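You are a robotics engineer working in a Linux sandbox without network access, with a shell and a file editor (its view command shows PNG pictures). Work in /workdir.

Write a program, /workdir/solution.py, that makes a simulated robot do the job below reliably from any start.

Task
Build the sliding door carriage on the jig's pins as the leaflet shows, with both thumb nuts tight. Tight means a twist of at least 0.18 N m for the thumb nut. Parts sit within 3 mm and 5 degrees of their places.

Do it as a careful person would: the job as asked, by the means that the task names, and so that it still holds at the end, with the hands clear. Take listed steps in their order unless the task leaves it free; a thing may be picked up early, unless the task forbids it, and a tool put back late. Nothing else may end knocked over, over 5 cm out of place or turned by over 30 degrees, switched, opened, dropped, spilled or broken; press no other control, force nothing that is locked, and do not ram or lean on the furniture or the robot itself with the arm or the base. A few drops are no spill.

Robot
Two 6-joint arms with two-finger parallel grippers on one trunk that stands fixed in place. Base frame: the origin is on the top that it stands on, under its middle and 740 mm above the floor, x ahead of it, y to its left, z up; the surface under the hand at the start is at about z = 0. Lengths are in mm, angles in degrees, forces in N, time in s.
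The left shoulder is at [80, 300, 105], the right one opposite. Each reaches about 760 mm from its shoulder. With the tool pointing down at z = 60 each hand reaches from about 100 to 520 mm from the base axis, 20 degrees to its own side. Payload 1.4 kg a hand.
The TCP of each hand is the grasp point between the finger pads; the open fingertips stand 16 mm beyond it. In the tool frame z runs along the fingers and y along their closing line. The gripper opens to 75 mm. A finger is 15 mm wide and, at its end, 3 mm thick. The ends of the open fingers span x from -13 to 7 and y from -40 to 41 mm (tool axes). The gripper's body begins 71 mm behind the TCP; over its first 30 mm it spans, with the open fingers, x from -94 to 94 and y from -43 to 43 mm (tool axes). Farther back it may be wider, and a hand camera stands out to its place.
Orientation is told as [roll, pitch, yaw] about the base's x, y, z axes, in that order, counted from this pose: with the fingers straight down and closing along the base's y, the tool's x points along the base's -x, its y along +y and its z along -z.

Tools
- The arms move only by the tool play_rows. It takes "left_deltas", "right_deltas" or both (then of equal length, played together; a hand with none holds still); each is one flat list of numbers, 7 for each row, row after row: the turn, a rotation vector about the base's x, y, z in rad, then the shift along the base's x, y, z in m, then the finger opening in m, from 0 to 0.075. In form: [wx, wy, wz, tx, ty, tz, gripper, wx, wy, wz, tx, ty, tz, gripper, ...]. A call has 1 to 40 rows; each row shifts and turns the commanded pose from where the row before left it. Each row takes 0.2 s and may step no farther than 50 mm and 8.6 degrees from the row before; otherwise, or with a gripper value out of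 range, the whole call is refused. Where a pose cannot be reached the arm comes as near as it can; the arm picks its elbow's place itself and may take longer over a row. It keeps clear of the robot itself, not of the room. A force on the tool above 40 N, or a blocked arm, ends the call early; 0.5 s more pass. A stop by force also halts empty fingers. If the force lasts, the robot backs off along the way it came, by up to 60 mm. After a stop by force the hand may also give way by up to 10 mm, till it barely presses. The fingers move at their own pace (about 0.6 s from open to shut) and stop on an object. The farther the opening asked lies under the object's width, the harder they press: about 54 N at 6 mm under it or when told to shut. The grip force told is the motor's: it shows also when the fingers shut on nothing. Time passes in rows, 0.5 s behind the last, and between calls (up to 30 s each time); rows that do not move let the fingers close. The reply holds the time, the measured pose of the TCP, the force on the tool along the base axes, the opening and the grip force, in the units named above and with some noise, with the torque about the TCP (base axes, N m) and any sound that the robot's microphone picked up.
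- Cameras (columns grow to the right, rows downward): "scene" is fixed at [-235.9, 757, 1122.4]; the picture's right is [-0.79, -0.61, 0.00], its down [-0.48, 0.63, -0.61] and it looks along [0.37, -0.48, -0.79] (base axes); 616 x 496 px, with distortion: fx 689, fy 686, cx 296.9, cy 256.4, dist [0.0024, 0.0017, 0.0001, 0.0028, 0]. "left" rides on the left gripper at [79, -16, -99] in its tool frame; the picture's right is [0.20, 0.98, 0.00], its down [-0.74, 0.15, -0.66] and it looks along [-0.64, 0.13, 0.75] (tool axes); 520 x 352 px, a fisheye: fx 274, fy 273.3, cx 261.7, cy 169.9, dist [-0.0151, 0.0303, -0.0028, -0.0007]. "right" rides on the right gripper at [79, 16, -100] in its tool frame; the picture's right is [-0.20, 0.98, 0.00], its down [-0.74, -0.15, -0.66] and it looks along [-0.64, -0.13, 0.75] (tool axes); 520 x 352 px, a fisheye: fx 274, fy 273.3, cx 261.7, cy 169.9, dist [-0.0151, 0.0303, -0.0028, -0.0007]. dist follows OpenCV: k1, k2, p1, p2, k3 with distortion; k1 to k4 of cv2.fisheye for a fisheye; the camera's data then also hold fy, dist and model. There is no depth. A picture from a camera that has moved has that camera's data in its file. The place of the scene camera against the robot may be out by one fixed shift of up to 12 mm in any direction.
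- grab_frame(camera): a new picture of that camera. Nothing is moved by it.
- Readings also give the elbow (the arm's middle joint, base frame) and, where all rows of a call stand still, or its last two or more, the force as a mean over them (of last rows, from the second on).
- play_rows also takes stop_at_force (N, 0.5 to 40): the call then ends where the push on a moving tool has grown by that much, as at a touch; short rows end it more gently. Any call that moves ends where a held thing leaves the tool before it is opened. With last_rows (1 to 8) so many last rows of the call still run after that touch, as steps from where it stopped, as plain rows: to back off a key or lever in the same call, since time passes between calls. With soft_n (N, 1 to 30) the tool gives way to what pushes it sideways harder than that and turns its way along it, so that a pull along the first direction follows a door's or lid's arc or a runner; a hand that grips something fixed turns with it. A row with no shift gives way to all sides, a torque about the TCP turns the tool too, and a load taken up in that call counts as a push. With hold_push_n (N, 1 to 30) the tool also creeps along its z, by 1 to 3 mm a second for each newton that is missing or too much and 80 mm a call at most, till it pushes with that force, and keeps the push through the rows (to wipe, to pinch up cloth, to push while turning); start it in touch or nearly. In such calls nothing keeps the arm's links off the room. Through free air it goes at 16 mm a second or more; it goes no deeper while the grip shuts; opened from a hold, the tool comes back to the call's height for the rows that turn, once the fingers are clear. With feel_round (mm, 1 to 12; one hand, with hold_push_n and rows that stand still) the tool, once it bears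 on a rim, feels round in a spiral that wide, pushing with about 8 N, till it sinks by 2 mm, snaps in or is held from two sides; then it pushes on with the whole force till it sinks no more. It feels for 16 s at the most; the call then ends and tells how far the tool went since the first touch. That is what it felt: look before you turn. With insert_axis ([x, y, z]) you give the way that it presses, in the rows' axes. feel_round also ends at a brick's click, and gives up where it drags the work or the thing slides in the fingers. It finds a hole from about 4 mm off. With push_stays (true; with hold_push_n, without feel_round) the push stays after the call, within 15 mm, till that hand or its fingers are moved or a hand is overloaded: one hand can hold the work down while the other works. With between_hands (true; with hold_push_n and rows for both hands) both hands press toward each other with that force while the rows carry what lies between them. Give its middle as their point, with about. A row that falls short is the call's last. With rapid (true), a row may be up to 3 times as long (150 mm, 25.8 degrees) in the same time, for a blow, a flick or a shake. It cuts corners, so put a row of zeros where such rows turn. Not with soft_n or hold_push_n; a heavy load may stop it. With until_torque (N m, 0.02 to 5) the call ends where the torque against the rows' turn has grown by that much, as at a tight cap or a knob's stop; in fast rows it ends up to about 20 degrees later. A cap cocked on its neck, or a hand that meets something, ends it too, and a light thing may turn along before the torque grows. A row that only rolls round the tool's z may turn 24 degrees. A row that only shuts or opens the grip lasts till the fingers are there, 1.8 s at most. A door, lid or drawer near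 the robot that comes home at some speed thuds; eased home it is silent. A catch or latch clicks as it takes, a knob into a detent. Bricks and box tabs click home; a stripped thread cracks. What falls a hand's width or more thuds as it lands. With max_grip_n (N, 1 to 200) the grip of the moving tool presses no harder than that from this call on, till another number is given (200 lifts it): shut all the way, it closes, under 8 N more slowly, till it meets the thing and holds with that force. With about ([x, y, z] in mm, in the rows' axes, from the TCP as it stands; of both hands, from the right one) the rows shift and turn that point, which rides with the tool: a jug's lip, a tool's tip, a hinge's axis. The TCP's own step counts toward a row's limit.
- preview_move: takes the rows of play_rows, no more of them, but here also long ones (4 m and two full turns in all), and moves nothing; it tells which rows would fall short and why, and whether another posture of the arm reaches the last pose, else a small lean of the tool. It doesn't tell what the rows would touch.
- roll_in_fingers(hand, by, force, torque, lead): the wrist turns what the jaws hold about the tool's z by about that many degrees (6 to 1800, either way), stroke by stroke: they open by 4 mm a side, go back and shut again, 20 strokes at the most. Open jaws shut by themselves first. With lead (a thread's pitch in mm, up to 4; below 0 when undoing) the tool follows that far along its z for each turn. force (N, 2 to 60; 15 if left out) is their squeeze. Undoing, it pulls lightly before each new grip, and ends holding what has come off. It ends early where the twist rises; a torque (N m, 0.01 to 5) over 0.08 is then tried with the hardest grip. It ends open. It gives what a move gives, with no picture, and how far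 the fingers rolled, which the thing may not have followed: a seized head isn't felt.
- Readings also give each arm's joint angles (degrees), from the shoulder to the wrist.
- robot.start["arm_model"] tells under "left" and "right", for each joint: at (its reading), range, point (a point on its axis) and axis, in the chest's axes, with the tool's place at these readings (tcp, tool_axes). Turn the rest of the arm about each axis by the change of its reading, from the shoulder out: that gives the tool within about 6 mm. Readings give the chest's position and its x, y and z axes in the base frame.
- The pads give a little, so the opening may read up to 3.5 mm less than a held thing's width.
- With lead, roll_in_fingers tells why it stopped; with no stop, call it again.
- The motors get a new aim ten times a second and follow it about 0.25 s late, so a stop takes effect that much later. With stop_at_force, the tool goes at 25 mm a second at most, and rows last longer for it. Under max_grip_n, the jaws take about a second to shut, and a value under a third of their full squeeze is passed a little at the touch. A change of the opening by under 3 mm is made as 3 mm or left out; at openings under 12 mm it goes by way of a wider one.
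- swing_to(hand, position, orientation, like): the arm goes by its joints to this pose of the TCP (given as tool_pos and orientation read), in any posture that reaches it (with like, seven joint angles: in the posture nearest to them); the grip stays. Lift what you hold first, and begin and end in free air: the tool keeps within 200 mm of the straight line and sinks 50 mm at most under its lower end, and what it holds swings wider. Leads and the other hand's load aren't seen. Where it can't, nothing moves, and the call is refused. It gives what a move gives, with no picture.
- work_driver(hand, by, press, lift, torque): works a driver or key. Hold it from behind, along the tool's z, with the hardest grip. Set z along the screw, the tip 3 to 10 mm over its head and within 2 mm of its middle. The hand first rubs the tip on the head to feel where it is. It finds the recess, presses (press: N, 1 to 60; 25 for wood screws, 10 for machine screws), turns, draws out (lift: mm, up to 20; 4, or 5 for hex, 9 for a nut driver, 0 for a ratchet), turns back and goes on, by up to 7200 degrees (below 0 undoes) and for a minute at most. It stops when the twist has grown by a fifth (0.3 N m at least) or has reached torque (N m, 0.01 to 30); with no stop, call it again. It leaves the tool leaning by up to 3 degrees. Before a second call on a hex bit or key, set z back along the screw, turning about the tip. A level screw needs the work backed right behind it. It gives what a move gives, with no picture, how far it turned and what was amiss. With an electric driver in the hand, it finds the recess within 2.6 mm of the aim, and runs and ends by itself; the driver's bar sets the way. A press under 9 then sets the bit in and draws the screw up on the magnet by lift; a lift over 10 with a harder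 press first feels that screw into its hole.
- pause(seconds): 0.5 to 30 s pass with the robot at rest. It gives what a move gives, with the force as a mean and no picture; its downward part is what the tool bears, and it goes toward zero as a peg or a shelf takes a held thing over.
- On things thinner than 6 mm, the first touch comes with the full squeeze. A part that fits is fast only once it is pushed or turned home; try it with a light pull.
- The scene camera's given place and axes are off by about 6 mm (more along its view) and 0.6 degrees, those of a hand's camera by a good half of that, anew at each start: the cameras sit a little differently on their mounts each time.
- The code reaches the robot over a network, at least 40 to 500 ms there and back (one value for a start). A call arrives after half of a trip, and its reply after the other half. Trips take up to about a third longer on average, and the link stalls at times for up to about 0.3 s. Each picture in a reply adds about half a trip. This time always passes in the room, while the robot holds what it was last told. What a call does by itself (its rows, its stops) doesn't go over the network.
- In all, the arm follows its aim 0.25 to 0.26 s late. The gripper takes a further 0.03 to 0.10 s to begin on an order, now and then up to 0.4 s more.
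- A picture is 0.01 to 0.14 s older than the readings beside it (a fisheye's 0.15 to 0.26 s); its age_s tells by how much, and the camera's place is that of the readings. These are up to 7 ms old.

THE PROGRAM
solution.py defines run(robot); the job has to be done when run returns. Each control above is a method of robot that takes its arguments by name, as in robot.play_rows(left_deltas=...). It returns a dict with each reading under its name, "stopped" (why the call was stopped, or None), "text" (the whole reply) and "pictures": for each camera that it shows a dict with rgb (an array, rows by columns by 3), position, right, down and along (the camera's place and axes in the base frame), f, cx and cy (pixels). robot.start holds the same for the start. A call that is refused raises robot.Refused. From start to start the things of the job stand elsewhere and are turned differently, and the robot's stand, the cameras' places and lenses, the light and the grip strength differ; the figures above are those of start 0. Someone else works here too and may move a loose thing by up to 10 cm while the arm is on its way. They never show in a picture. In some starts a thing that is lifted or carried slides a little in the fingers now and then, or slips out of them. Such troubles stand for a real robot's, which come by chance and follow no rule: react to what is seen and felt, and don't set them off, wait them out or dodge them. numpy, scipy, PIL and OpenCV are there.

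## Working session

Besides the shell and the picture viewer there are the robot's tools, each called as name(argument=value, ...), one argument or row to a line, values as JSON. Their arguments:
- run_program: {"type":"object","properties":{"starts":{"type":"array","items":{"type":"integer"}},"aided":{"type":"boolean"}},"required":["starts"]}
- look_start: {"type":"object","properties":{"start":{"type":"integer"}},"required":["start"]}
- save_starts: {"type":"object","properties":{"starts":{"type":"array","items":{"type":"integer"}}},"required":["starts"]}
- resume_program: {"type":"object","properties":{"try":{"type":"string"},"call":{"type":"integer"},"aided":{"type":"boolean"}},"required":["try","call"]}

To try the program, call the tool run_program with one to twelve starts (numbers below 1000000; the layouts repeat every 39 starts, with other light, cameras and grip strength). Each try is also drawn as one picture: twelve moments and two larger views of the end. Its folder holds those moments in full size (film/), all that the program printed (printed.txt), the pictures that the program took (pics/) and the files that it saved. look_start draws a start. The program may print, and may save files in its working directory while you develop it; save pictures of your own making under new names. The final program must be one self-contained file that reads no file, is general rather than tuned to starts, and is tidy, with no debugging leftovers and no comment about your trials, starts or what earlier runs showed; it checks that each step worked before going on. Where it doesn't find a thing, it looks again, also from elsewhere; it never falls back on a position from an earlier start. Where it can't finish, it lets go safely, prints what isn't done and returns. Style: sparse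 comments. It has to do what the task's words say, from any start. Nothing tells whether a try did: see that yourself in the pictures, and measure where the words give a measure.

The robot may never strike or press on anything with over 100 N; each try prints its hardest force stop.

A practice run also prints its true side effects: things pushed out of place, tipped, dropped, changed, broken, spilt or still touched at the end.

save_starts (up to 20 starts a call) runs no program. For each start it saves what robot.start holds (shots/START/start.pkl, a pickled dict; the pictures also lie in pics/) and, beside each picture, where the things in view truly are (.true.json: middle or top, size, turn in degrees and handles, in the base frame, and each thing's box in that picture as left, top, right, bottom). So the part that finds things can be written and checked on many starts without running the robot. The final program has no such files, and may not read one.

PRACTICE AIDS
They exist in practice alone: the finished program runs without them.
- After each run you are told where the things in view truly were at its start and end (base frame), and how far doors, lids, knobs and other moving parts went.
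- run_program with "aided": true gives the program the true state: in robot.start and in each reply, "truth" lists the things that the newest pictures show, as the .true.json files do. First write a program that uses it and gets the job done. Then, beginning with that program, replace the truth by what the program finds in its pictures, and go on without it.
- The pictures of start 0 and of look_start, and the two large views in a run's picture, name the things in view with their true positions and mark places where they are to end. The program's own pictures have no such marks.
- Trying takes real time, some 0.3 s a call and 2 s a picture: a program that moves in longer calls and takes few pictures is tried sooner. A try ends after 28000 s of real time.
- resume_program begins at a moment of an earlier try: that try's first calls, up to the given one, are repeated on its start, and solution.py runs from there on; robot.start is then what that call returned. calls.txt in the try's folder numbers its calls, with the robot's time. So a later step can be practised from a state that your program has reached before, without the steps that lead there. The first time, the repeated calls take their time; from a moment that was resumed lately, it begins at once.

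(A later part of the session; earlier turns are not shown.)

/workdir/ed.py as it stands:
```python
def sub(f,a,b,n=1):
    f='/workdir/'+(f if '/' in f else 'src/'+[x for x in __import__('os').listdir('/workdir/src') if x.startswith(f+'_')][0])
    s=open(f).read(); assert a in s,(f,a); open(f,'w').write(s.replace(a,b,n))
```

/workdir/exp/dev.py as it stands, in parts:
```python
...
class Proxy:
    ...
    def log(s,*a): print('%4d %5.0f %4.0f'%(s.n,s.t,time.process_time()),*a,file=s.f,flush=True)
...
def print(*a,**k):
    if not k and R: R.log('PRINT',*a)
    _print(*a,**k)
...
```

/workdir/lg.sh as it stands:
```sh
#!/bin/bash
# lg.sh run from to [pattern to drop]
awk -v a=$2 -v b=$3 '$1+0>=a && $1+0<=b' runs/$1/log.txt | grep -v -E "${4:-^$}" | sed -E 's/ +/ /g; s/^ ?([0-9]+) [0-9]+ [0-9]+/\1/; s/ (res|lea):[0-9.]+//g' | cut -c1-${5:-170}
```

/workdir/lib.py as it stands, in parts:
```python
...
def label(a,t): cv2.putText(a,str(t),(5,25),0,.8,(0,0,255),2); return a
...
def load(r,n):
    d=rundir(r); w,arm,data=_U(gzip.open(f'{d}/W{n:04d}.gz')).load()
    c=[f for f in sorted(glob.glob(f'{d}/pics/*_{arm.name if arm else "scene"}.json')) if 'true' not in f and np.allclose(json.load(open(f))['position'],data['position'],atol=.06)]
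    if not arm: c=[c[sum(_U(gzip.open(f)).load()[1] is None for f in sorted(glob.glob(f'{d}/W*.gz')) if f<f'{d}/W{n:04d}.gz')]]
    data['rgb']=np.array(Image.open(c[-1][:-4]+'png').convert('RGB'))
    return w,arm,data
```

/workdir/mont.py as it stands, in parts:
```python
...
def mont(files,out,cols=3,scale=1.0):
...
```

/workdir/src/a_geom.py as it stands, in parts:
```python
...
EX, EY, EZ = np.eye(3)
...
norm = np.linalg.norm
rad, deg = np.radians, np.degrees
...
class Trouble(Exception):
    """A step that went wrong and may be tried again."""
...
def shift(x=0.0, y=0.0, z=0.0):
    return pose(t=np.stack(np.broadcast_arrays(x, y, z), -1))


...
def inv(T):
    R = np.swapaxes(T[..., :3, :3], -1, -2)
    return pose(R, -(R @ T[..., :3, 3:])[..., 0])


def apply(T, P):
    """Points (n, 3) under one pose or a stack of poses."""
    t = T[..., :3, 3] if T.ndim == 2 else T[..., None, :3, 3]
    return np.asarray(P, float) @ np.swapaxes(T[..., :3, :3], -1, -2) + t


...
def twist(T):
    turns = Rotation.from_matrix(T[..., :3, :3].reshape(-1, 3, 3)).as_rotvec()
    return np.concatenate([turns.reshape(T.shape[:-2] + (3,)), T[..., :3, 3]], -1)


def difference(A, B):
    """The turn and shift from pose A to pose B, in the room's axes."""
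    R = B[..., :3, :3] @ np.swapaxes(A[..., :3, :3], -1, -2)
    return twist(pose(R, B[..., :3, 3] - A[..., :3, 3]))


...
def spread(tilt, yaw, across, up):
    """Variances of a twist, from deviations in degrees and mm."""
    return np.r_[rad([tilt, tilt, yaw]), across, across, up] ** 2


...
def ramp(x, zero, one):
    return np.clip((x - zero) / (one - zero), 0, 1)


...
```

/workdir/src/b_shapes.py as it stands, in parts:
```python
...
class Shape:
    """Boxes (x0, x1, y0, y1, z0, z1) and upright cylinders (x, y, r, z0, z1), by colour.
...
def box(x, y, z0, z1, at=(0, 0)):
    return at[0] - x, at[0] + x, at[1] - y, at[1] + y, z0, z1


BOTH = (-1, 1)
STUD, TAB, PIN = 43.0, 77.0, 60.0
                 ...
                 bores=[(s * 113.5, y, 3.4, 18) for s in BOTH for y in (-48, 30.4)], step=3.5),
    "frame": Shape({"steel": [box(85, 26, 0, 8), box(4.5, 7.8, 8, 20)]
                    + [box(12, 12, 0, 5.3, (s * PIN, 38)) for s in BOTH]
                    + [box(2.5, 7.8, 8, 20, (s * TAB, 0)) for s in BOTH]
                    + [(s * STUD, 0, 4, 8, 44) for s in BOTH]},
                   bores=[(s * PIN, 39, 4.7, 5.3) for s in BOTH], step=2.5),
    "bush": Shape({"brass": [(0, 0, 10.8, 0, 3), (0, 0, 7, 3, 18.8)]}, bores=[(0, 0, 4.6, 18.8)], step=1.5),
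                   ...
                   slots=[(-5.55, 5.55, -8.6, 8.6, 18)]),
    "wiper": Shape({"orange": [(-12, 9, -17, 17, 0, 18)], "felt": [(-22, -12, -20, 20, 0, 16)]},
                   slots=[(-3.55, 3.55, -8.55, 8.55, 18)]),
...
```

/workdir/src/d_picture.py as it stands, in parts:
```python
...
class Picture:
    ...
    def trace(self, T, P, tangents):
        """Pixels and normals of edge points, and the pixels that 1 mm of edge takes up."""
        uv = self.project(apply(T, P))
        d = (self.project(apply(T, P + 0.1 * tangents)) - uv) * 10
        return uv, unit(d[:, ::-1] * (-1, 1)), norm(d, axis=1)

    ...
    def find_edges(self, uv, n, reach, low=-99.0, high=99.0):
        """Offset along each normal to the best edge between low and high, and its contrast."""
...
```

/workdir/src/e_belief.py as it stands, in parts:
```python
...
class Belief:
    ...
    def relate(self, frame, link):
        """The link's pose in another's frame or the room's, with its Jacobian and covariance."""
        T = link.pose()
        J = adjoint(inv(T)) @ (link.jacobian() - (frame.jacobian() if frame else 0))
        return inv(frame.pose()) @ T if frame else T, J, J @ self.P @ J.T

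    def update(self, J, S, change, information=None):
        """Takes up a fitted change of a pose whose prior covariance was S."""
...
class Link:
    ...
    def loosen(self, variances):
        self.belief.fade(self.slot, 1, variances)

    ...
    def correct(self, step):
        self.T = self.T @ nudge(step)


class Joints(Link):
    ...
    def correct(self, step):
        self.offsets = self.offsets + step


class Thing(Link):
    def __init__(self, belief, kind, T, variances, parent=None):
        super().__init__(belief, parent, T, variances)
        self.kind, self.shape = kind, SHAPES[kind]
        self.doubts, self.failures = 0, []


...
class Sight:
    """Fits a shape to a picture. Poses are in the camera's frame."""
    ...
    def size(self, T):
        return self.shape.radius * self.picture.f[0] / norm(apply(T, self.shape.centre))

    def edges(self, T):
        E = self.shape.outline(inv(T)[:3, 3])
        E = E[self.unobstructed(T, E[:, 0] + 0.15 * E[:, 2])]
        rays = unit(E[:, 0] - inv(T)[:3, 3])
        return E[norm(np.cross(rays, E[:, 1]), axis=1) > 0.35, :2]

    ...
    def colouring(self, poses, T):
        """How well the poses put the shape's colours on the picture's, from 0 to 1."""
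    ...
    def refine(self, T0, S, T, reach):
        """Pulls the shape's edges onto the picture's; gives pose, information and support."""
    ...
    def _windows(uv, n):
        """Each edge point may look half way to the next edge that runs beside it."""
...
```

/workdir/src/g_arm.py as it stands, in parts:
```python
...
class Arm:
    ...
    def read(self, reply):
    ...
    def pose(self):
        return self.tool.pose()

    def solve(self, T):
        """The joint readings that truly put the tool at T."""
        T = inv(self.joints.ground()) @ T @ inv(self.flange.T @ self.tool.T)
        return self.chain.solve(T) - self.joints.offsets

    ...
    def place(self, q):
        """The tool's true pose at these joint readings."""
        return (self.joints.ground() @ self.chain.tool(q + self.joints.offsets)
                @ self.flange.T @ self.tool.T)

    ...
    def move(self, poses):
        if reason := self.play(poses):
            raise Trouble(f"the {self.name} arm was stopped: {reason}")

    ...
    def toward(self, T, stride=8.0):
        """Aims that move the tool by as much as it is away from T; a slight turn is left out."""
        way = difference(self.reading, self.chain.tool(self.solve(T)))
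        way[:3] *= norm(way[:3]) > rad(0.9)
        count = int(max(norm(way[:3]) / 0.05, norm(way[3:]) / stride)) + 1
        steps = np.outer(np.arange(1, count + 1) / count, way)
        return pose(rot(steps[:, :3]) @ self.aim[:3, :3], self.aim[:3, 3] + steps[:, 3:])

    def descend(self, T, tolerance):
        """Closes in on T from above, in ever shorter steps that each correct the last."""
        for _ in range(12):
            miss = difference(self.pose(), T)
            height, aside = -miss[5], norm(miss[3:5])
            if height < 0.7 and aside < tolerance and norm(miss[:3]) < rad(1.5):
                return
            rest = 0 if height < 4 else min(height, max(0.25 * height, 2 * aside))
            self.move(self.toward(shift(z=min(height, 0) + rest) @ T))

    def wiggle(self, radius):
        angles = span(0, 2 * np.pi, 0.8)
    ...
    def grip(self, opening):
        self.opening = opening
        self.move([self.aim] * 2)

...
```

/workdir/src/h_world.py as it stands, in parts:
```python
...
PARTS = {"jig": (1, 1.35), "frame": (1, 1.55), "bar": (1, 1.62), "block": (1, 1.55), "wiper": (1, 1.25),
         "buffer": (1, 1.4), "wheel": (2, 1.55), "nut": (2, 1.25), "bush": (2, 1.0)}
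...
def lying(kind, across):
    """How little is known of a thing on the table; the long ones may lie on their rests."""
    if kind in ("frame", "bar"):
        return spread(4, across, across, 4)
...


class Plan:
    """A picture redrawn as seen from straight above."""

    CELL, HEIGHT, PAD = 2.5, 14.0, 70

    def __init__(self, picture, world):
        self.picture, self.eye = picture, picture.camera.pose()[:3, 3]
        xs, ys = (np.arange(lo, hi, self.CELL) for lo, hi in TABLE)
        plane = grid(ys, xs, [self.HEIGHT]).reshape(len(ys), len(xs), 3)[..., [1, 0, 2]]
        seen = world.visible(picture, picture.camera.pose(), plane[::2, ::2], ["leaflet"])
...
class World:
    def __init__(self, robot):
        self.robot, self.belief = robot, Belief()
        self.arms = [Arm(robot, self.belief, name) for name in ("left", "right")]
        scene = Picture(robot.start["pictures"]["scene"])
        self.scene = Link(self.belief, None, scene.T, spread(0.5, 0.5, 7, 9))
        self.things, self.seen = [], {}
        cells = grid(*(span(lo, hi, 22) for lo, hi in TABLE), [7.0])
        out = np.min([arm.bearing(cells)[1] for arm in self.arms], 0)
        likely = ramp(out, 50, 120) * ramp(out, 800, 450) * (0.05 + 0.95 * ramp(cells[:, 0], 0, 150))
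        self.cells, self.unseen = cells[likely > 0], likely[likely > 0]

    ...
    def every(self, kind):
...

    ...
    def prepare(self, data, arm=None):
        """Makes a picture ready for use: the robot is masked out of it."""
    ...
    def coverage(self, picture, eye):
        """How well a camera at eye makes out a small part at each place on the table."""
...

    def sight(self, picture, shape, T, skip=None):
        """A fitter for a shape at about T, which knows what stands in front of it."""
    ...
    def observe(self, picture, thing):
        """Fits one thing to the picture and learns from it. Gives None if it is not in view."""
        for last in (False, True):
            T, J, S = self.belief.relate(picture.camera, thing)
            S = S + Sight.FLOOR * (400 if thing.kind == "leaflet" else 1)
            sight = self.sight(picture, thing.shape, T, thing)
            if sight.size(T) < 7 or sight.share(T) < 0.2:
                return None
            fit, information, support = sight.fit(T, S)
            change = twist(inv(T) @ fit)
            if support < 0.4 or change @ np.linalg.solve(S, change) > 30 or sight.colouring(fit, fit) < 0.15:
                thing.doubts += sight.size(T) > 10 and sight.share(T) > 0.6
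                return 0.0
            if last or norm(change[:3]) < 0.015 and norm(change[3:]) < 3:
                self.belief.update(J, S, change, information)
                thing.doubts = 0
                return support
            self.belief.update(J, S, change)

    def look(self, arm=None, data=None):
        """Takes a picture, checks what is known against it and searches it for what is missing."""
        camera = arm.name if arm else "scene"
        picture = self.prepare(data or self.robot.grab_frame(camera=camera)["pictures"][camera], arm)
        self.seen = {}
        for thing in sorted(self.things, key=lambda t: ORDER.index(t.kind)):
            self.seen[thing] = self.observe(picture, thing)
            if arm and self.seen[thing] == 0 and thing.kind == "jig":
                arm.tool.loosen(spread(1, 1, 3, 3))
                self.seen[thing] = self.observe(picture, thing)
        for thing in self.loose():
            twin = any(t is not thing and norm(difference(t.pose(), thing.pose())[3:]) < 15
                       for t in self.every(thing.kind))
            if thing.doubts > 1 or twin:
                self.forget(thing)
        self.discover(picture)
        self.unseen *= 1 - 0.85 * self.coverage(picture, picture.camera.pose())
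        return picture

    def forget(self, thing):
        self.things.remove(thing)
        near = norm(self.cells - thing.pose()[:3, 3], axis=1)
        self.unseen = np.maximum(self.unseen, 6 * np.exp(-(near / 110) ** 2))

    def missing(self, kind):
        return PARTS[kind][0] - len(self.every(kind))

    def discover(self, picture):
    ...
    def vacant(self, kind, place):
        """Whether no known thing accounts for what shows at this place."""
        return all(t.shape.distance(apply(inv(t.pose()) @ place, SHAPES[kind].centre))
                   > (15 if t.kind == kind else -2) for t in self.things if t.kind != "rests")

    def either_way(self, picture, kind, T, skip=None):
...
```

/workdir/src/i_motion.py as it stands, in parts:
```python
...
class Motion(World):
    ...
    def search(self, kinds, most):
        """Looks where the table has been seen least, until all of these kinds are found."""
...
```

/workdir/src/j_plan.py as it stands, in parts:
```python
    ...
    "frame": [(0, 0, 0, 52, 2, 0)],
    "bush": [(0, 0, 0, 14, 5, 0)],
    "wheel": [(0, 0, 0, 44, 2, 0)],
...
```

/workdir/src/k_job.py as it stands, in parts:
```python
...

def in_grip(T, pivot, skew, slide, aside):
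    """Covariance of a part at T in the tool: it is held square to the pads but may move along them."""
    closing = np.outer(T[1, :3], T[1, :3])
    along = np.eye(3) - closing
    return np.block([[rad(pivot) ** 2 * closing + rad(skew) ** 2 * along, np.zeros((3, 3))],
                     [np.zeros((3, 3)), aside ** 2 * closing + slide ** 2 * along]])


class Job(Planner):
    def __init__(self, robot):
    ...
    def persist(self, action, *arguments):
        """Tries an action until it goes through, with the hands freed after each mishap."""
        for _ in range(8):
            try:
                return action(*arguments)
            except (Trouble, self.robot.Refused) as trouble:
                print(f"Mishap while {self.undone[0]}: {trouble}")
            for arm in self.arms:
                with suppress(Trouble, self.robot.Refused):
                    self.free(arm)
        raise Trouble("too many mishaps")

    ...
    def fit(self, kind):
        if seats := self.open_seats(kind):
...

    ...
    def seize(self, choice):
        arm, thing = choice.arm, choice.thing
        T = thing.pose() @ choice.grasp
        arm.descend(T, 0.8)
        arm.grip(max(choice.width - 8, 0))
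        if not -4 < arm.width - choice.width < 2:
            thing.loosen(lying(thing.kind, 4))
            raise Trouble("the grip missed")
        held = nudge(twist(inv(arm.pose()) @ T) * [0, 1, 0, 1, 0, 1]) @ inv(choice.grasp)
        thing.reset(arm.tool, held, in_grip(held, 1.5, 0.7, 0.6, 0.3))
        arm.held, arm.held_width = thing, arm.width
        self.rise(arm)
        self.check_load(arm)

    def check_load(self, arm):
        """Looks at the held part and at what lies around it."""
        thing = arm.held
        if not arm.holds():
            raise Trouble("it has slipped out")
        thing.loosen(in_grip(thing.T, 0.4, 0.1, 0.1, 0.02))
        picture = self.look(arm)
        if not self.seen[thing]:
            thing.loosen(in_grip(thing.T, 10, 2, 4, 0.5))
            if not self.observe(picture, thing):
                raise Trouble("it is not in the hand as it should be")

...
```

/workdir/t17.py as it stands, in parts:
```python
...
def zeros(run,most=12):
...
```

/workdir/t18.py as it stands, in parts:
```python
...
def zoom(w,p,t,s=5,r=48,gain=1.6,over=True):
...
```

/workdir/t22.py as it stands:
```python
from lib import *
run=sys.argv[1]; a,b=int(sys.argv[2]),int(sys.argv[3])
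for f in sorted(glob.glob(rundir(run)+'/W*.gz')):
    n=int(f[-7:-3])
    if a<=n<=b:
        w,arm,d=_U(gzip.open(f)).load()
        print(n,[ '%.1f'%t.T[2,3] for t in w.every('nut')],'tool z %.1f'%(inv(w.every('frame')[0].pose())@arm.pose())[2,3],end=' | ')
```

```bash
cd /workdir; sed -i 's/^from lib import \*/from lib import *; from lib import _U/' t22.py; export OMP_NUM_THREADS=1 OPENBLAS_NUM_THREADS=1; python3 t22.py 014_start2 418 866 | sed "s/'//g; s/tool z //g"; echo; python3 t22.py 014_start6 589 990 | sed "s/'//g; s/tool z //g"
```

```text
418 [38.0, 38.0] 66.2 | 421 [37.9, 38.1] 86.0 | 428 [38.1, 38.3] 60.2 | 445 [38.3, 38.2] 62.5 | 453 [38.3, 37.3] 58.9 | 462 [38.4, 36.5] 59.1 | 472 [38.4, 35.8] 58.1 | 489 [38.4, 35.0] 59.9 | 496 [38.4, 34.6] 57.3 | 504 [38.5, 33.9] 56.6 | 520 [38.5, 33.3] 58.5 | 531 [38.5, 32.4] 55.0 | 547 [38.5, 31.9] 57.1 | 555 [38.5, 31.2] 55.0 | 563 [38.5, 30.8] 53.3 | 569 [38.5, 30.9] 52.4 | 573 [38.6, 30.8] 78.2 | 580 [38.5, 30.7] 53.7 | 588 [38.6, 31.0] 54.3 | 597 [38.6, 31.0] 54.1 | 606 [38.6, 31.1] 54.1 | 612 [38.6, 31.0] 53.5 | 619 [38.7, 31.1] 54.7 | 629 [38.7, 31.0] 54.4 | 636 [38.7, 31.1] 54.7 | 643 [38.7, 31.1] 54.6 | 650 [38.7, 31.1] 53.1 | 659 [38.8, 31.1] 54.7 | 674 [38.8, 31.0] 53.3 | 683 [38.8, 31.0] 53.5 | 696 [38.8, 31.1] 53.7 | 704 [38.8, 31.2] 53.3 | 708 [38.8, 31.3] 78.0 | 716 [38.8, 31.2] 53.3 | 724 [38.8, 31.1] 52.6 | 731 [38.8, 31.1] 54.8 | 739 [38.8, 31.1] 53.9 | 748 [38.8, 31.0] 53.5 | 754 [38.9, 31.1] 54.8 | 760 [38.9, 31.1] 53.6 | 773 [38.9, 31.1] 68.7 | 775 [38.9, 30.8] 85.1 | 783 [38.9, 31.0] 61.1 | 790 [37.6, 30.9] 60.1 | 797 [36.7, 30.9] 59.4 | 803 [35.8, 30.9] 59.0 | 814 [35.1, 31.0] 57.0 | 821 [34.1, 31.0] 57.2 | 827 [33.4, 31.0] 56.9 | 833 [32.6, 31.0] 54.7 | 842 [31.6, 31.0] 53.0 | 852 [31.0, 31.0] 69.8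 | 855 [30.5, 31.0] 79.6 | 866 [30.7, 31.0] 70.0 | 
589 [39.1, 31.4] 70.1 | 595 [39.2, 30.9] 85.4 | 604 [39.1, 31.2] 61.1 | 610 [37.9, 31.2] 61.5 | 616 [37.3, 31.2] 61.4 | 621 [36.5, 31.2] 58.8 | 626 [35.6, 31.2] 59.1 | 632 [34.9, 31.2] 59.0 | 641 [34.2, 30.9] 57.9 | 647 [33.4, 30.9] 57.2 | 653 [32.6, 30.9] 55.9 | 660 [31.9, 30.9] 54.9 | 666 [31.2, 30.9] 54.3 | 675 [31.2, 30.9] 53.3 | 684 [31.2, 30.9] 55.1 | 693 [31.2, 30.9] 54.1 | 697 [31.2, 30.8] 78.4 | 703 [31.2, 31.0] 53.6 | 709 [31.3, 31.0] 55.5 | 714 [31.3, 31.0] 55.6 | 721 [31.3, 31.0] 52.4 | 728 [31.3, 30.9] 53.3 | 737 [31.3, 30.9] 54.7 | 747 [31.2, 30.9] 53.2 | 754 [31.3, 30.9] 55.2 | 760 [31.3, 30.9] 54.0 | 768 [31.3, 30.9] 54.4 | 776 [31.3, 30.9] 52.7 | 786 [31.3, 30.9] 52.5 | 792 [31.3, 30.9] 55.1 | 799 [31.3, 30.9] 54.3 | 803 [31.2, 30.9] 76.3 | 809 [31.2, 31.0] 54.6 | 821 [31.3, 31.0] 53.7 | 828 [31.3, 31.0] 54.0 | 837 [31.3, 31.0] 54.4 | 847 [31.2, 31.0] 52.0 | 853 [31.3, 31.0] 55.6 | 860 [31.3, 31.0] 54.7 | 871 [31.4, 31.0] 52.3 | 882 [31.3, 31.0] 53.7 | 888 [31.2, 31.0] 54.0 | 895 [31.3, 31.0] 55.2 | 905 [31.3, 31.0] 53.3 | 914 [31.3, 31.0] 54.4 | 922 [31.3, 31.0] 55.9 | 926 [31.3, 31.0] 79.1 | 936 [31.3, 31.0] 53.9 | 941 [31.3, 31.0] 54.2 | 948 [31.4, 31.0] 54.2 | 957 [31.4, 31.0] 52.7 | 966 [31.4, 31.0] 53.9 | 975 [31.3, 31.0] 54.1 | 988 [31.4, 31.0] 70.9 | 
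```

```bash
cd /workdir; grep -E "PRINT|left the tool|SOUND" runs/014_start*/log.txt | grep -v "get tight" | sed -E 's/ +/ /g; s/runs.014_start//; s/.log.txt//; s/Mishap while//; s/the commanded.*//' | cut -c1-130 | awk '{k=$1; $2=$2; print}' | head -70
```

```text
0: 105 160 12 PRINT fitting the bush: no clear way for the left arm
0: 148 217 17 STOP play_rows stopped in row 10 (left hand): the held thing left the tool;
0: 148 217 17 PRINT fitting the wheel: the left arm was stopped: stopped in row 10 (left hand): the held thing left the tool;
0: 411 561 35 PRINT fitting the nut: no clear way for the left arm
0: 412 564 36 PRINT fitting the nut: no clear way for the left arm
0: 412 564 36 PRINT fitting the nut: no clear way for the left arm
0: 412 564 37 PRINT fitting the nut: no clear way for the left arm
0: 412 564 38 PRINT fitting the nut: no clear way for the left arm
0: 414 573 39 PRINT fitting the nut: no clear way for the right arm
0: 414 573 40 PRINT fitting the nut: no clear way for the right arm
0: 416 576 40 PRINT fitting the nut: no clear way for the left arm
0: 416 576 40 PRINT Stopped (too many mishaps). Not done: fitting the nut, tightening the nuts.
1: 45 126 13 STOP play_rows stopped in row 8 (left hand): the held thing left the tool;
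1: 45 126 13 PRINT fitting the frame: the left arm was stopped: stopped in row 8 (left hand): the held thing left the tool;
1: 593 1125 49 SOUND ['heard: thud, thud']
1: 636 1247 50 STOP play_rows stopped in row 19 (right hand): the held thing left the tool;
1: 664 1293 53 PRINT tightening the nuts: the grip missed the nut
1: 671 1304 55 PRINT tightening the nuts: the grip missed the nut
1: 678 1316 58 PRINT tightening the nuts: the grip missed the nut
1: 685 1328 60 PRINT tightening the nuts: the grip missed the nut
1: 694 1342 62 PRINT tightening the nuts: the grip missed the nut
1: 702 1356 65 PRINT tightening the nuts: the grip missed the nut
1: 711 1370 67 PRINT tightening the nuts: the grip missed the nut
1: 718 1382 69 PRINT tightening the nuts: the grip missed the nut
1: 719 1384 69 PRINT Stopped (too many mishaps). Not done: tightening the nuts.
2: 175 236 19 PRINT fitting the wheel: it is not in the hand as it should be
2: 177 242 19 STOP play_rows stopped in row 28 (left hand): the held thing left the tool;
3: 164 256 18 PRINT fitting the wheel: it is not in the hand as it should be
3: 298 534 37 PRINT File "solution.py", line 1870, in g
4: 173 254 23 PRINT fitting the wheel: it is not in the hand as it should be
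4: 240 337 33 PRINT File "solution.py", line 1870, in g
5: 509 870 45 PRINT tightening the nuts: the grip missed the nut
5: 518 882 48 PRINT tightening the nuts: the grip missed the nut
5: 526 893 50 PRINT tightening the nuts: the grip missed the nut
5: 533 904 53 PRINT tightening the nuts: the grip missed the nut
5: 540 914 55 PRINT tightening the nuts: the grip missed the nut
5: 549 926 58 PRINT tightening the nuts: the grip missed the nut
5: 557 938 60 PRINT tightening the nuts: the grip missed the nut
5: 565 949 63 PRINT tightening the nuts: the grip missed the nut
5: 566 951 63 PRINT Stopped (too many mishaps). Not done: tightening the nuts.
7: 62 112 11 PRINT fitting the bush: the grip missed
7: 108 172 16 PRINT fitting the bush: it is not in the hand as it should be
7: 163 246 22 PRINT fitting the wheel: it is not in the hand as it should be
7: 220 324 27 PRINT fitting the wheel: it is not in the hand as it should be
7: 244 357 30 PRINT fitting the wheel: it is not in the hand as it should be
7: 267 388 32 PRINT fitting the wheel: it is not in the hand as it should be
7: 290 418 35 PRINT fitting the wheel: it is not in the hand as it should be
7: 316 452 37 PRINT fitting the wheel: it is not in the hand as it should be
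7: 339 483 40 PRINT fitting the wheel: it is not in the hand as it should be
7: 362 514 42 PRINT fitting the wheel: it is not in the hand as it should be
7: 385 545 44 PRINT fitting the wheel: it is not in the hand as it should be
7: 396 560 45 PRINT Stopped (too many mishaps). Not done: fitting the wheel, fitting the block, fitting the wiper, fitting the buf
```

```bash
cd /workdir; for a in "0 140 156" "1 36 52" "2 166 186" "7 52 66" "7 100 118"; do set -- $a; echo "== $1"; ./lg.sh 014_start$1 $2 $3 'descended' 120; done
```

```text
== 0
141 look l jig:0.90 fra:0.88 blo:0.71 wip:0.93 whe:0.81 nut:0.72 bus:0.68 bus:0.73 
141 plan wheel 0.08 left [359.9 190.9 -0.1] tilt 0 w44/60 seat [-43. 0. 10.]
143 look l jig:0.90 fra:0.86 wip:0.92 whe:0.70 nut:0.71 bus:0.73 bus:0.55 
147 grip 36.0 -> 41.8 [ 0.3 -0.2 2. ] 53.2
148 STOP play_rows stopped in row 10 (left hand): the held thing left the tool; the commanded pose is now the measured o
148 PRINT Mishap while fitting the wheel: the left arm was stopped: stopped in row 10 (left hand): the held thing left t
148 forget wheel [359. 191. 76.] 0
149 plan wheel 0.38 left [467.5 39. -0.1] tilt 8 w44/60 seat [43. 0. 10.]
151 look l jig:0.90 wip:0.94 whe:0.82 nut:0.74 
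151 plan wheel 0.27 left [467.3 38.8 -0.1] tilt 8 w44/60 seat [43. 0. 10.]
153 look l jig:0.90 fra:0.77 wip:0.92 whe:0.78 nut:0.63 bus:0.72 
== 1
37 look l fra:0.75 whe:0.81 bus:0.60 
37 plan frame 1.63 left [228.8 282.3 9.6] tilt 12 w52/68 RELAY [206. 28. 0.]
40 look l fra:0.75 whe:0.75 bus:0.61 
44 grip 44.0 -> 51.4 [1. 0.4 1.3] 51.4
45 STOP play_rows stopped in row 8 (left hand): the held thing left the tool; the commanded pose is now the measured one
45 PRINT Mishap while fitting the frame: the left arm was stopped: stopped in row 8 (left hand): the held thing left the
45 forget frame [226. 283. 78.] 0
51 plant frame [230. 282. 9.] 26
51 look r bar:0.83 wip:0.85 buf:0.67 whe:0.58 bus:0.00 fra:0.78 
51 plan frame 1.66 left [229.6 281.8 9.2] tilt 12 w52/68 RELAY [206. 28. 0.]
== 2
171 grip 36.0 -> 42.4 [ 0.2 -0.2 1.4] 46.5
173 look l whe:0.70 held [ 0.16 0.02 -0.09 -1.05 0.24 -1.18]
175 look l jig:0.90 fra:0.79 wip:0.95 whe:0.66 whe:0.00 bus:0.71 held [ 0.16 0.02 -0.09 -1.05 0.24 -1.18]
175 PRINT Mishap while fitting the wheel: it is not in the hand as it should be
177 STOP play_rows stopped in row 28 (left hand): the held thing left the tool; the commanded pose is now the measured o
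177 forget wheel [234. 141. 33.] 2
181 plant wheel [233. 142. -0.] 0
181 look l jig:0.96 fra:0.86 bar:0.97 wip:0.77 whe:0.67 nut:0.65 bus:0.73 whe:0.79 
181 plan wheel 0.16 left [233.4 141.7 -0. ] tilt 0 w44/60 seat [-43. 0. 10.]
184 look l jig:0.89 fra:0.85 bar:0.97 blo:0.92 whe:0.64 whe:0.00 nut:0.45 bus:0.55 
184 forget wheel [233. 142. -0.] 1
184 plant wheel [178. 130. -0.] 0
184 plan wheel 0.13 left [177.5 130.4 -0. ] tilt 0 w44/60 seat [-43. 0. 10.]
== 7
52 look l jig:0.87 fra:0.79 bar:0.93 blo:0.78 buf:0.82 whe:0.76 nut:0.64 bus:0.62 bus:0.44 
52 PUT frame [ 0.19 -10.63 18.02] tilt 0.7 yaw 0.2
52 CHECKPOINT bush
52 plan bush 0.15 left [486.6 140.3 -0. ] tilt 0 w14/30 seat [-43. 0. 8.]
54 look l jig:0.79 fra:0.84 blo:0.76 whe:0.71 bus:0.76 bus:0.67 
54 plan bush 0.09 left [486.9 140.4 -0.1] tilt 0 w14/30 seat [-43. 0. 8.]
56 look l jig:0.77 fra:0.81 whe:0.74 bus:0.76 bus:0.67 
62 grip 6.0 -> 20.8 [-0.9 0.1 -0.5] 57.8
62 PRINT Mishap while fitting the bush: the grip missed
63 grip 30.8 -> 30.8 [ 1.5 -0.7 1. ] 0.0
64 plan bush 0.22 left [487. 140.5 -0.1] tilt 0 w14/30 seat [-43. 0. 8.]
66 look l jig:0.89 wip:0.79 nut:0.55 bus:0.62 
66 plan bush 0.14 left [486.9 139.6 -0.1] tilt 0 w14/30 seat [-43. 0. 8.]
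== 7
106 grip 6.0 -> 13.0 [ 0.8 0.4 -0.4] 42.7
108 look l whe:0.80 bus:0.00 held [0. 0. 0. 0. 0. 0.]
108 PRINT Mishap while fitting the bush: it is not in the hand as it should be
111 look l jig:0.91 fra:0.86 blo:0.73 buf:0.92 bus:0.69 held [ 0.04 0.61 -0.01 -2.44 0.01 -1.03]
111 home
112 at [ 2.76 -2.64 21.3 ] lag [ 0.79 -0.18 3.97] F [0.6 0. 0.8] w 13.0 3
113 at [ 2.6 -3.1 8.88] lag [ 0.78 -0.6 3.56] F [-0.5 0.3 0.5] w 13.0 3
114 at [ 2.47 -3.13 2.77] lag [ 0.73 -0.61 3.66] F [-0.2 1.2 0.2] w 13.0 2
115 at [ 2.14 -2.79 -0.53] lag [ 0.45 -0.27 3.36] F [ 0. -0.1 0.1] w 13.0 1
116 at [ 2.15 -2.98 -0.75] lag [ 0.47 -0.43 6.16] F [ 0.4 -0.2 3.7] w 13.0 1
117 at [ 2.34 -2.99 -0.55] lag [ 0.67 -0.43 3.36] F [0.3 0. 1. ] w 13.0 1
117 homed -0.8
118 grip 30.0 -> 30.0 [ 0. -0.2 0. ] 0.0
```

```bash
cd /workdir; cat t18.py t21.py; grep -n "held" runs/014_start[0256]/log.txt | grep "wip" | sed -E 's/ +/ /g; s/runs.014_start//; s/.log.txt//' | cut -c1-150 | tail -5; grep -h -A3 "plan wiper" runs/014_start2/log.txt | cut -c1-100 | tail -8;  grep -E "plan wiper|PUT wiper" runs/014_start[0156]/log.txt | cut -c1-80
```

```text
from lib import *
def zoom(w,p,t,s=5,r=48,gain=1.6,over=True):
    T=inv(p.camera.pose())@t.pose(); c=p.project(apply(T,t.shape.centre)); x0,y0=(c-r).astype(int)
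    a=np.pad(p.rgb,((200,200),(200,200),(0,0)))[y0+200:y0+200+2*r,x0+200:x0+200+2*r,::-1]
    a=cv2.resize((255*(a/255)**(1/gain)).astype(np.uint8),None,fx=s,fy=s,interpolation=cv2.INTER_CUBIC)
    if over:
        for u,v in p.project(apply(T,w.sight(p,t.shape,T,t).edges(T)[:,0]))-(x0,y0): cv2.circle(a,(int((u+.5)*s),int((v+.5)*s)),1,(0,255,0),-1)
    return cv2.rotate(a,cv2.ROTATE_180)
if __name__=='__main__':
    out=[]
    for a in sys.argv[1:]:
        r,n=a.split(':'); w,arm,d=load(r,int(n)); p=w.prepare(d,arm); out.append(label(zoom(w,p,arm.held,4),n))
    mont(out,'v/m.png',4,1)
from t18 import *
rows=pickle.load(open('idx.pkl','rb'))
def go(run):
    R=[r for r in rows if r[0]==run and r[4]=='held']; last=None; line=''
    for r in R:
        w,arm,d=load(r[0],r[1]); p=w.prepare(d,arm); t=arm.held
        if last is None or r[1]-last[0]>16 or last[1]!=t.kind or not hasattr(t,'T0') : 
            if line: print(line,flush=True)
            line='%s %d %s t%.0f:'%(run[-1],r[1],t.kind,deg(lean(t.T))); n=0
        last=r[1],t.kind; n+=1
        if n>3: continue
        T0=getattr(t,'T0',t.T); c=shift(*t.shape.centre*(0,0,1))
        T=inv(arm.camera.T)@T0; S=in_grip(T0,8,1,4,.3); s=w.sight(p,t.shape,T,t)
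        a=s.refine(T,S,T,3); b=s.refine(T,S,s.search(T,S),5); f=max(a,b,key=lambda f:f[2])
        dd=difference(T0@c,arm.camera.T@f[0]@c)
        line+=' | %+.0f° x%+.1f z%+.1f s%.2f'%(deg(dd[1]),dd[3],dd[5],f[2])
    print(line)
for r in sys.argv[1:]: go('014_start'+r)
6:252: 295 379 26 look r jig:0.86 bar:0.95 blo:0.89 wip:0.89 buf:0.87 whe:0.80 whe:0.74 lea:0.96 held [-0.05 -1.09 -0.17 -0.71 -0. -0.06]
6:339: 394 513 32 look r bar:0.90 blo:0.74 wip:0.75 whe:0.42 nut:0.55 held [-0.07 0.88 0. -0.65 0.05 -0.49]
6:356: 415 546 33 look l jig:0.96 bar:0.88 wip:0.80 whe:0.49 nut:0.66 lea:0.96 held [0.06 0.27 0. 0.42 0.01 0.49]
6:357: 417 550 34 look l jig:0.92 bar:0.89 wip:0.89 whe:0.79 nut:0.46 nut:0.58 lea:0.97 held [0.07 0.36 0. 0.52 0.01 0.47]
6:359: 422 553 34 look l jig:0.92 bar:0.94 wip:0.91 nut:0.58 nut:0.59 lea:0.97 held [0.07 0.31 0. 0.49 0.02 0.52]
 251   328   25 plan wiper 0.48 left [267.1 378.3   0.1] tilt 0 w34/50 seat [-77.   0.   8.]
 253   336   26 look l jig:0.90 wip:0.86 whe:0.77 nut:0.78 res:0.92 
 253   336   26 plan wiper 0.32 left [267.1 378.3   0.1] tilt 0 w34/50 seat [-77.   0.   8.]
 255   338   26 look l jig:0.88 wip:0.78 whe:0.73 
 260   343   26   descended [0.07 0.07 0.03] [-0.23  0.65 -2.25]
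 261   345   26   grip 26.0 -> 33.3 [0.1 0.3 1.9] 56.8
runs/014_start0/log.txt: 268   385   26 plan wiper 0.27 left [403.8 258.2   0.1]
runs/014_start0/log.txt: 270   388   27 plan wiper 0.20 left [403.8 258.2   0.1]
runs/014_start0/log.txt: 310   428   28 PUT wiper [-76.51   0.37   7.7 ] tilt 0.
runs/014_start1/log.txt: 298   544   29 plan wiper 1.80 right [129.2   1.3   0. 
runs/014_start1/log.txt: 301   551   30 plan wiper 1.70 right [129.2   1.3   0. 
runs/014_start1/log.txt: 320   582   31 PUT wiper [262.   0.   0.] tilt 0.0 yaw 
runs/014_start1/log.txt: 320   582   31 plan wiper 0.42 left [262.   0.   0.] ti
runs/014_start1/log.txt: 325   595   31 plan wiper 0.25 left [263.6   0.8  -0. ]
runs/014_start1/log.txt: 353   638   33 PUT wiper [-76.84   0.17   7.85] tilt 0.
runs/014_start5/log.txt: 250   367   25 plan wiper 0.42 left [436.6 139.3   0.1]
runs/014_start5/log.txt: 255   380   25 plan wiper 0.26 left [436.6 139.2   0.1]
runs/014_start5/log.txt: 293   428   26 PUT wiper [-76.82   0.     7.59] tilt 0.
runs/014_start6/log.txt: 246   309   22 plan wiper 0.28 left [401.4 383.2   0. ]
runs/014_start6/log.txt: 251   322   22 plan wiper 0.17 left [401.6 383.1   0. ]
runs/014_start6/log.txt: 277   350   24 PUT wiper [-77.01  -0.09   7.54] tilt 0.
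```

```bash
cd /workdir; export OMP_NUM_THREADS=1 OPENBLAS_NUM_THREADS=1; cat > t23.py <<'E'
import re,glob,sys,numpy as np
Z=[]
for f in glob.glob('runs/%s_start*/log.txt'%sys.argv[1]):
    L=open(f).read().split('\n')
    for i,l in enumerate(L):
        if 'descended' in l:
            v=[float(x) for x in re.findall(r'-?\d+\.\d*',l.split('descended')[1])]
            n=int(l.split()[0])-int(L[i-1].split()[0])
            Z.append(v+[n,'grip' in L[i+1]])
Z=np.array(Z); np.set_printoptions(precision=2,suppress=True)
for g in (0,1):
    A=Z[Z[:,7]==g]; print(len(A),'z',np.percentile(A[:,5],[0,2,10,50,90,98,100]),'xy',np.percentile(np.hypot(A[:,3],A[:,4]),[50,90,98,100]),'calls',np.percentile(A[:,6],[10,50,90,100]))
E
python3 t23.py 014
cat > t24.py <<'E'
from t18 import *
out=[]
for a in sys.argv[1:]:
    r,n=a.split(':'); w,arm,d=load('014_start'+r,int(n)); p=w.prepare(d,arm); t=w.every('wiper')[0]; w.observe(p,t)
    out+= [label(zoom(w,p,t,3,64,1.3,False),n),zoom(w,p,t,3,64,1.3)]
mont(out,'v/m.png',4,1)
E
grep -E "look" runs/014_start0/log.txt | awk '$1>268 && $1<311 {print $1}' | tr '\n' ' '; python3 t24.py 0:270 2:255 6:251 5:255
```

```text
134 z [-4.37 -3.57 -2.62 -0.72  0.52  0.66  0.69] xy [0.37 0.89 0.98 1.12] calls [0. 0. 4. 5.]
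242 z [-3.07 -2.5  -1.46 -0.12  0.53  0.64  0.7 ] xy [0.5  0.74 0.79 1.34] calls [ 2.  3.  6. 13.]
270 272 282 284 288 310 
```

View /workdir/v/m.png

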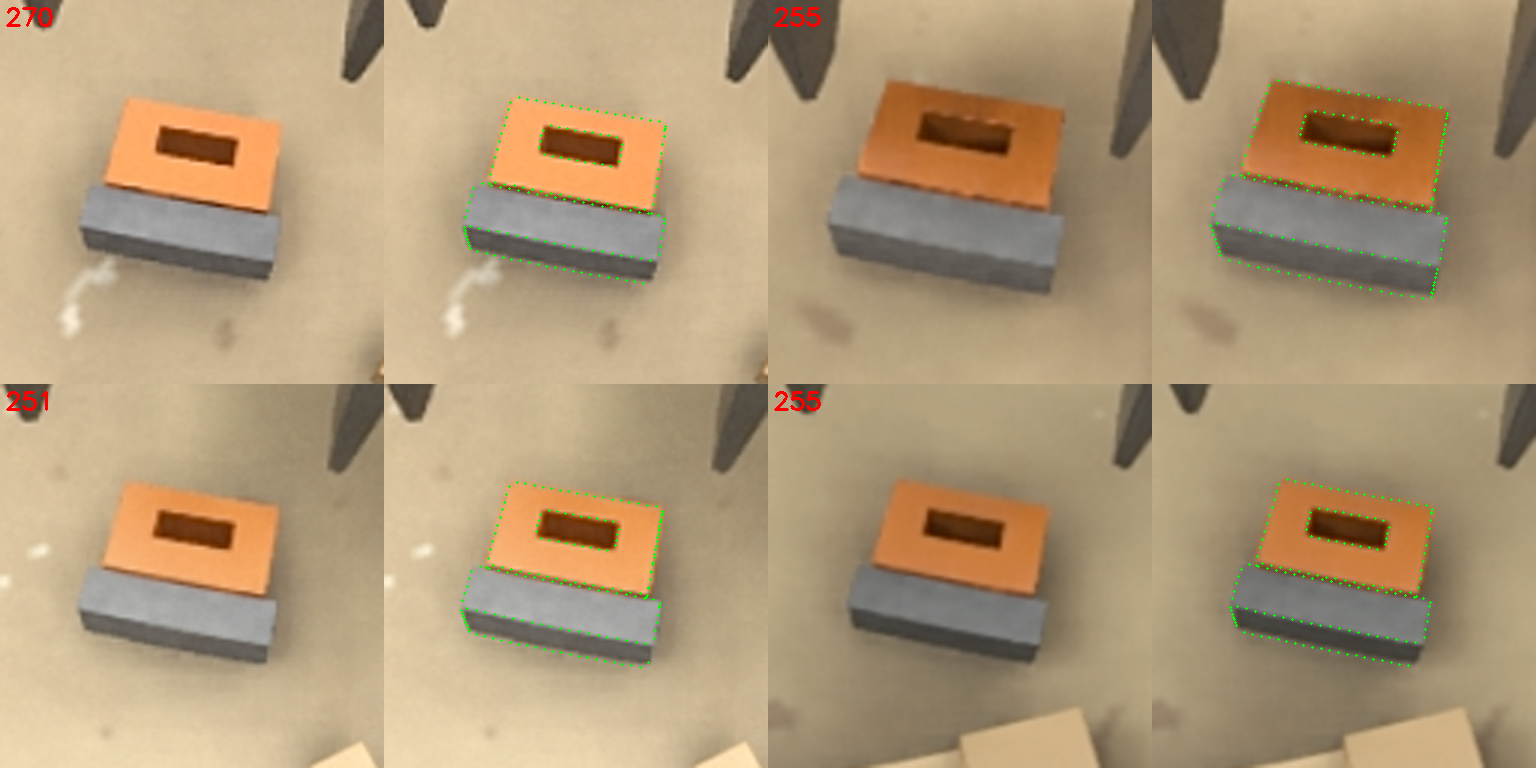

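```bash
cd /workdir; export OMP_NUM_THREADS=1 OPENBLAS_NUM_THREADS=1; cat > t25.py <<'E'
from t18 import *
rows=pickle.load(open('idx.pkl','rb'))
kind=sys.argv[1]
MAKE={'wiper':(lambda p:Shape({"orange": [(-12, p[0], -17, 17, 0, 18)], "felt": [(p[1], -12, -p[2], p[2], p[3], p[4])]},slots=[(-p[5], p[5], -p[6], p[6], 18)]),[9,-22,20,1,16,3.55,8.55]),
'buffer':(lambda p:Shape({"blue": [(p[0], p[1], -17, 17, 0, p[2])]}, slots=[(-p[3], p[3], -p[4], p[4], p[2])],rounded={"black": [(12, 26, -8, 8, 1, 17)]}),[-9,12,18,3.55,8.55]),
'frame':(lambda p:Shape({"steel": [box(85, 26, 0, p[0]), box(4.5, 7.8, p[0], p[1])]+ [box(12, 12, 0, p[2], (s * PIN, 38)) for s in BOTH]+ [box(2.5, 7.8, p[0], p[1], (s * TAB, 0)) for s in BOTH]+ [(s * STUD, 0, 4, p[0], p[3]) for s in BOTH]},bores=[(s * PIN, p[4], p[5], p[2]) for s in BOTH], step=2.5),[8,20,5.3,44,39,4.7])}
make,p0=MAKE[kind]
V=[]
for r in rows:
    if r[2]==kind or r[3]==kind:
        V.append(r)
print(len(V),V[0])
E
python3 t25.py wiper; cat t19.py | head -20
```

```text
318 ('014_start0', 10, 3, 'wiper', 'loose', np.float64(299.567326413025), np.float64(45.82812992225198))
from t18 import *
from lib import _U
def index(runs):
    rows=[]
    for r in runs:
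        for f in sorted(glob.glob(rundir(r)+'/W*.gz')):
            w,arm,d=_U(gzip.open(f)).load()
            if not arm: continue
            for i,t in enumerate(w.things):
                if t.kind in('rests','leaflet'): continue
                T=inv(arm.camera.pose())@t.pose(); c=apply(T,t.shape.centre); uv=arm.lens.project(c)
                if c[2]>0 and arm.lens.clear(uv) or t is arm.held:
                    e=unit(inv(T)[:3,3]-t.shape.centre); rows.append((r,int(f[-7:-3]),i,t.kind,'held' if t is arm.held else 'fit' if t.parent else 'loose',norm(c),deg(np.arcsin(e[2]))))
    return rows
if __name__=='__main__':
    rows=index(['014_start%d'%s for s in range(8)]); pickle.dump(rows,open('idx.pkl','wb'))
    out=[]
    for kind in('nut','bush'):
        R=sorted([r for r in rows if r[3]==kind and r[5]<200],key=lambda r:r[6]+r[5]/8); seen=set()
        for r in R:
```

```bash
cd /workdir; export OMP_NUM_THREADS=1 OPENBLAS_NUM_THREADS=1; python3 - <<'E'
s=open('t25.py').read().split('V=[]')[0]
s+='''
R_=[r for r in rows if r[3]==kind and r[5]<(260 if kind=='frame' else 215)]
R_=[R_[i] for i in np.random.default_rng(1).permutation(len(R_))[:40]]
V=[]
for r in R_:
    w,arm,d=load(r[0],r[1]); p=w.prepare(d,arm); t=w.things[r[2]]
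    T,J,S=w.belief.relate(p.camera,t); S=S+np.diag(spread(.3,.5,.7,.7)); s=w.sight(p,t.shape,T,t)
    f=s.fit(T,S)
    if f[2]>.6: p._ridges={}; p._colours={}; V.append((s,T,S,f[0]))
print(len(V))
def score(p):
    sh=make(p); tot=[]
    for s,T,S,f in V:
        s.shape=sh; F,_,sup=s.refine(T,S,f,2)
        P,tg=np.swapaxes(s.edges(F),0,1); uv,n,sc=s.picture.trace(F,P,tg); lo,hi=s._windows(uv,n); o,c=s.picture.find_edges(uv,n,1.5,lo,hi)
        wt=ramp(np.minimum(-lo,hi),.3,1.5)*sc
        tot.append((ramp(c,2,10)*np.exp(-(o/.45)**2))@wt/wt.sum())
    return np.mean(tot)
p=np.array(p0,float); best=score(p); print(best)
for step in(1,.5,.25):
    for i in range(len(p)):
        for sg in(1,-1):
            while True:
                q=p.copy(); q[i]+=sg*step; v=score(q)
                if v>best+5e-4: best,p=v,q
                else: break
    print(p,'%.3f'%best,flush=True)
'''
open('t25.py','w').write(s)
E
(python3 t25.py wiper > o1.txt & python3 t25.py buffer > o2.txt; wait; python3 t25.py frame > o3.txt); cat o1.txt o2.txt o3.txt
```

```text
40
0.6605701675784538
[  9.   -22.    20.     2.    16.     3.55   8.55] 0.676
[  9.   -22.    20.     2.    16.     3.55   8.55] 0.676
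[  9.   -22.    20.     1.75  16.     3.55   8.55] 0.678
35
0.6807827492472913
[-9.   12.   18.    3.55  8.55] 0.681
[-9.   12.   18.    3.55  8.55] 0.681
[-8.75 12.   18.    3.55  8.55] 0.682
40
0.5880119872699383
[ 8.  20.   4.3 43.  39.   4.7] 0.604
[ 8.  19.5  4.8 43.  39.5  4.7] 0.624
[ 8.   19.5   4.8  42.75 39.25  4.7 ] 0.626
```

```bash
cd /workdir; cat ed.py; cat > e1.py <<'E'
from ed import sub
sub('b','(-22, -12, -20, 20, 0, 16)','(-22, -12, -20, 20, 2, 16)')
sub('b','box(4.5, 7.8, 8, 20)]','box(4.5, 7.8, 8, 19.7)]')
sub('b','box(12, 12, 0, 5.3, (s * PIN, 38))','box(12, 12, 0, 5, (s * PIN, 38))')
sub('b','box(2.5, 7.8, 8, 20, (s * TAB, 0))','box(2.5, 7.8, 8, 19.7, (s * TAB, 0))')
sub('b','(s * STUD, 0, 4, 8, 44)','(s * STUD, 0, 4, 8, 43.2)')
sub('b','(s * PIN, 39, 4.7, 5.3)','(s * PIN, 39.1, 4.7, 5)')
sub('j','"bush": [(0, 0, 0, 14, 5, 0)]','"bush": [(0, 0, 0, 14, 6.5, 0)]')
sub('e','self.doubts, self.failures = 0, []','self.doubts, self.failures, self.sure = 0, [], False')

# observing
sub('h','''            if support < 0.4 or change @ np.linalg.solve(S, change) > 30 or sight.colouring(fit, fit) < 0.15:
''','''            rating = support + min(sight.colouring(fit, fit), 0.5) / 2
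            if rating < 0.53 or change @ np.linalg.solve(S, change) > 30:
''')
sub('h','''                thing.doubts = 0
                return support
            self.belief.update(J, S, change)
''','''                thing.doubts = 0
                thing.sure |= sight.size(T) > (9 if picture.fisheye else 12)
                return support
            self.belief.update(J, S, change)

    def follow_slide(self, picture, thing):
        """Allows for a held part having slid or swung, if the picture fits that better."""
        T, _, S = self.belief.relate(picture.camera, thing)
        S, slide = S + Sight.FLOOR, in_grip(thing.T, 7, 0.7, 0.8, 4.5)
        sight = self.sight(picture, thing.shape, T, thing)
        fit, _, support = sight.refine(T, S + slide, sight.search(T, S + slide), 5)
        if support > sight.fit(T, S)[2] + 0.1:
            thing.loosen(slide)
            thing.correct(twist(inv(T) @ fit))
''')
sub('h','''        self.seen = {}
        for thing in sorted(''','''        self.seen = {}
        if arm and arm.held:
            self.follow_slide(picture, arm.held)
        for thing in sorted(''')
sub('h','''            if thing.doubts > 1 or twin:
                self.forget(thing)
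        self.discover(picture)
        self.unseen *= 1 - 0.85 * self.coverage(picture, picture.camera.pose())
        return picture

    def forget(self, thing):
        self.things.remove(thing)
        near = norm(self.cells - thing.pose()[:3, 3], axis=1)
        self.unseen = np.maximum(self.unseen, 6 * np.exp(-(near / 110) ** 2))

    def missing(self, kind):
        return PARTS[kind][0] - len(self.every(kind))
''','''            if thing.doubts > thing.sure or twin:
                self.forget(thing)
        self.unseen *= 1 - 0.85 * self.coverage(picture, picture.camera.pose())
        self.discover(picture)
        self.things = [t for t in self.things if t.sure or t.kind not in PARTS or self.missing(t.kind)]
        return picture

    def attend(self, thing, reach, weight):
        """Marks the table around a thing as worth a look."""
        near = norm(self.cells[:, :2] - thing.pose()[:2, 3], axis=1)
        self.unseen = np.maximum(self.unseen, weight * np.exp(-(near / reach) ** 2))

    def forget(self, thing):
        if thing in self.things:
            self.things.remove(thing)
            self.attend(thing, 110, 6 * thing.sure)

    def missing(self, kind):
        return max(PARTS[kind][0] - sum(t.sure for t in self.every(kind)), 0)
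''')
sub('h','''        """Whether no known thing accounts for what shows at this place."""
        return all(''','''        """Whether no known thing accounts for what shows at this place."""
        if any(k == kind and norm(p - place[:2, 3]) < 25 for k, p in self.decoys):
            return False
        return all(''')
sub('h','self.things, self.seen = [], {}','self.things, self.seen, self.decoys = [], {}, []')
sub('h','''        self.seen[thing] = self.observe(picture, thing)
        if kind == "jig":
''','''        self.seen[thing] = self.observe(picture, thing)
        if not thing.sure:
            self.attend(thing, 30, 12)
        if kind == "jig":
''')
sub('h','''class Plan:
''','''def in_grip(T, pivot, skew, aside, down):
    """Covariance of a part at T in the tool: it is held square to the pads but may swing or sink."""
    closing, middle = T[1, :3], apply(inv(T), 10 * EZ)
    swing = rad(pivot) * np.r_[closing, np.cross(middle, closing)]
    across = aside * np.r_[0, 0, 0, np.cross(closing, EZ)]
    return np.outer(swing, swing) + np.outer(across, across) + np.diag(spread(skew, skew, 0.4 * aside, down))


class Plan:
''')
sub('k','''def in_grip(T, pivot, skew, slide, aside):
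    """Covariance of a part at T in the tool: it is held square to the pads but may move along them."""
    closing = np.outer(T[1, :3], T[1, :3])
    along = np.eye(3) - closing
    return np.block([[rad(pivot) ** 2 * closing + rad(skew) ** 2 * along, np.zeros((3, 3))],
                     [np.zeros((3, 3)), aside ** 2 * closing + slide ** 2 * along]])


''','')
sub('k','in_grip(held, 1.5, 0.7, 0.6, 0.3)','in_grip(held, 1.3, 0.7, 0.6, 0.6)')
sub('k','''        thing.loosen(in_grip(thing.T, 0.4, 0.1, 0.1, 0.02))
        picture = self.look(arm)
        if not self.seen[thing]:
            thing.loosen(in_grip(thing.T, 10, 2, 4, 0.5))
''','''        thing.loosen(in_grip(thing.T, 0.4, 0.1, 0.05, 0.15))
        picture = self.look(arm)
        if not self.seen[thing]:
            thing.loosen(in_grip(thing.T, 15, 2, 2, 6))
''')
# descending
sub('g','''        """Closes in on T from above, in ever shorter steps that each correct the last."""
        for _ in range(12):
            miss = difference(self.pose(), T)
            height, aside = -miss[5], norm(miss[3:5])
            if height < 0.7 and aside < tolerance and norm(miss[:3]) < rad(1.5):
                return
''','''        """Closes in on T from above, in ever shorter steps; gives False if something bears the hand up."""
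        for _ in range(12):
            miss = difference(self.pose(), T)
            height, aside = -miss[5], norm(miss[3:5])
            if height < 0.7 and aside < tolerance and norm(miss[:3]) < rad(1.5):
                break
            if self.reading[2, 3] - self.aim[2, 3] > 11:
                return height < 2
''')
sub('g','''            self.move(self.toward(shift(z=min(height, 0) + rest) @ T))
''','''            self.move(self.toward(shift(z=min(height, 0) + rest) @ T))
        return True
''')
sub('k','''        arm.descend(T, 0.8)
        arm.grip(max(''','''        if not arm.descend(T, 0.8):
            thing.loosen(lying(thing.kind, 4))
            raise Trouble("something is under the fingers")
        arm.grip(max(''')
E
python3 e1.py; grep -h "    at" runs/014_start*/log.txt | python3 -c "
import sys,re,numpy as np
Z=np.array([[float(x) for x in re.findall(r'-?\d+\.\d*',l)][:9] for l in sys.stdin])
A=Z[Z[:,2]>2.5]; A=A[A[:,8]<2.5]
print(len(A),np.percentile(A[:,5],[0,2,50,90,98,100]))"
```

```text
def sub(f,a,b,n=1):
    f='/workdir/'+(f if '/' in f else 'src/'+[x for x in __import__('os').listdir('/workdir/src') if x.startswith(f+'_')][0])
    s=open(f).read(); assert a in s,(f,a); open(f,'w').write(s.replace(a,b,n))
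567 [-4.73   -4.3104  1.07    3.476   6.6    10.93  ]
```

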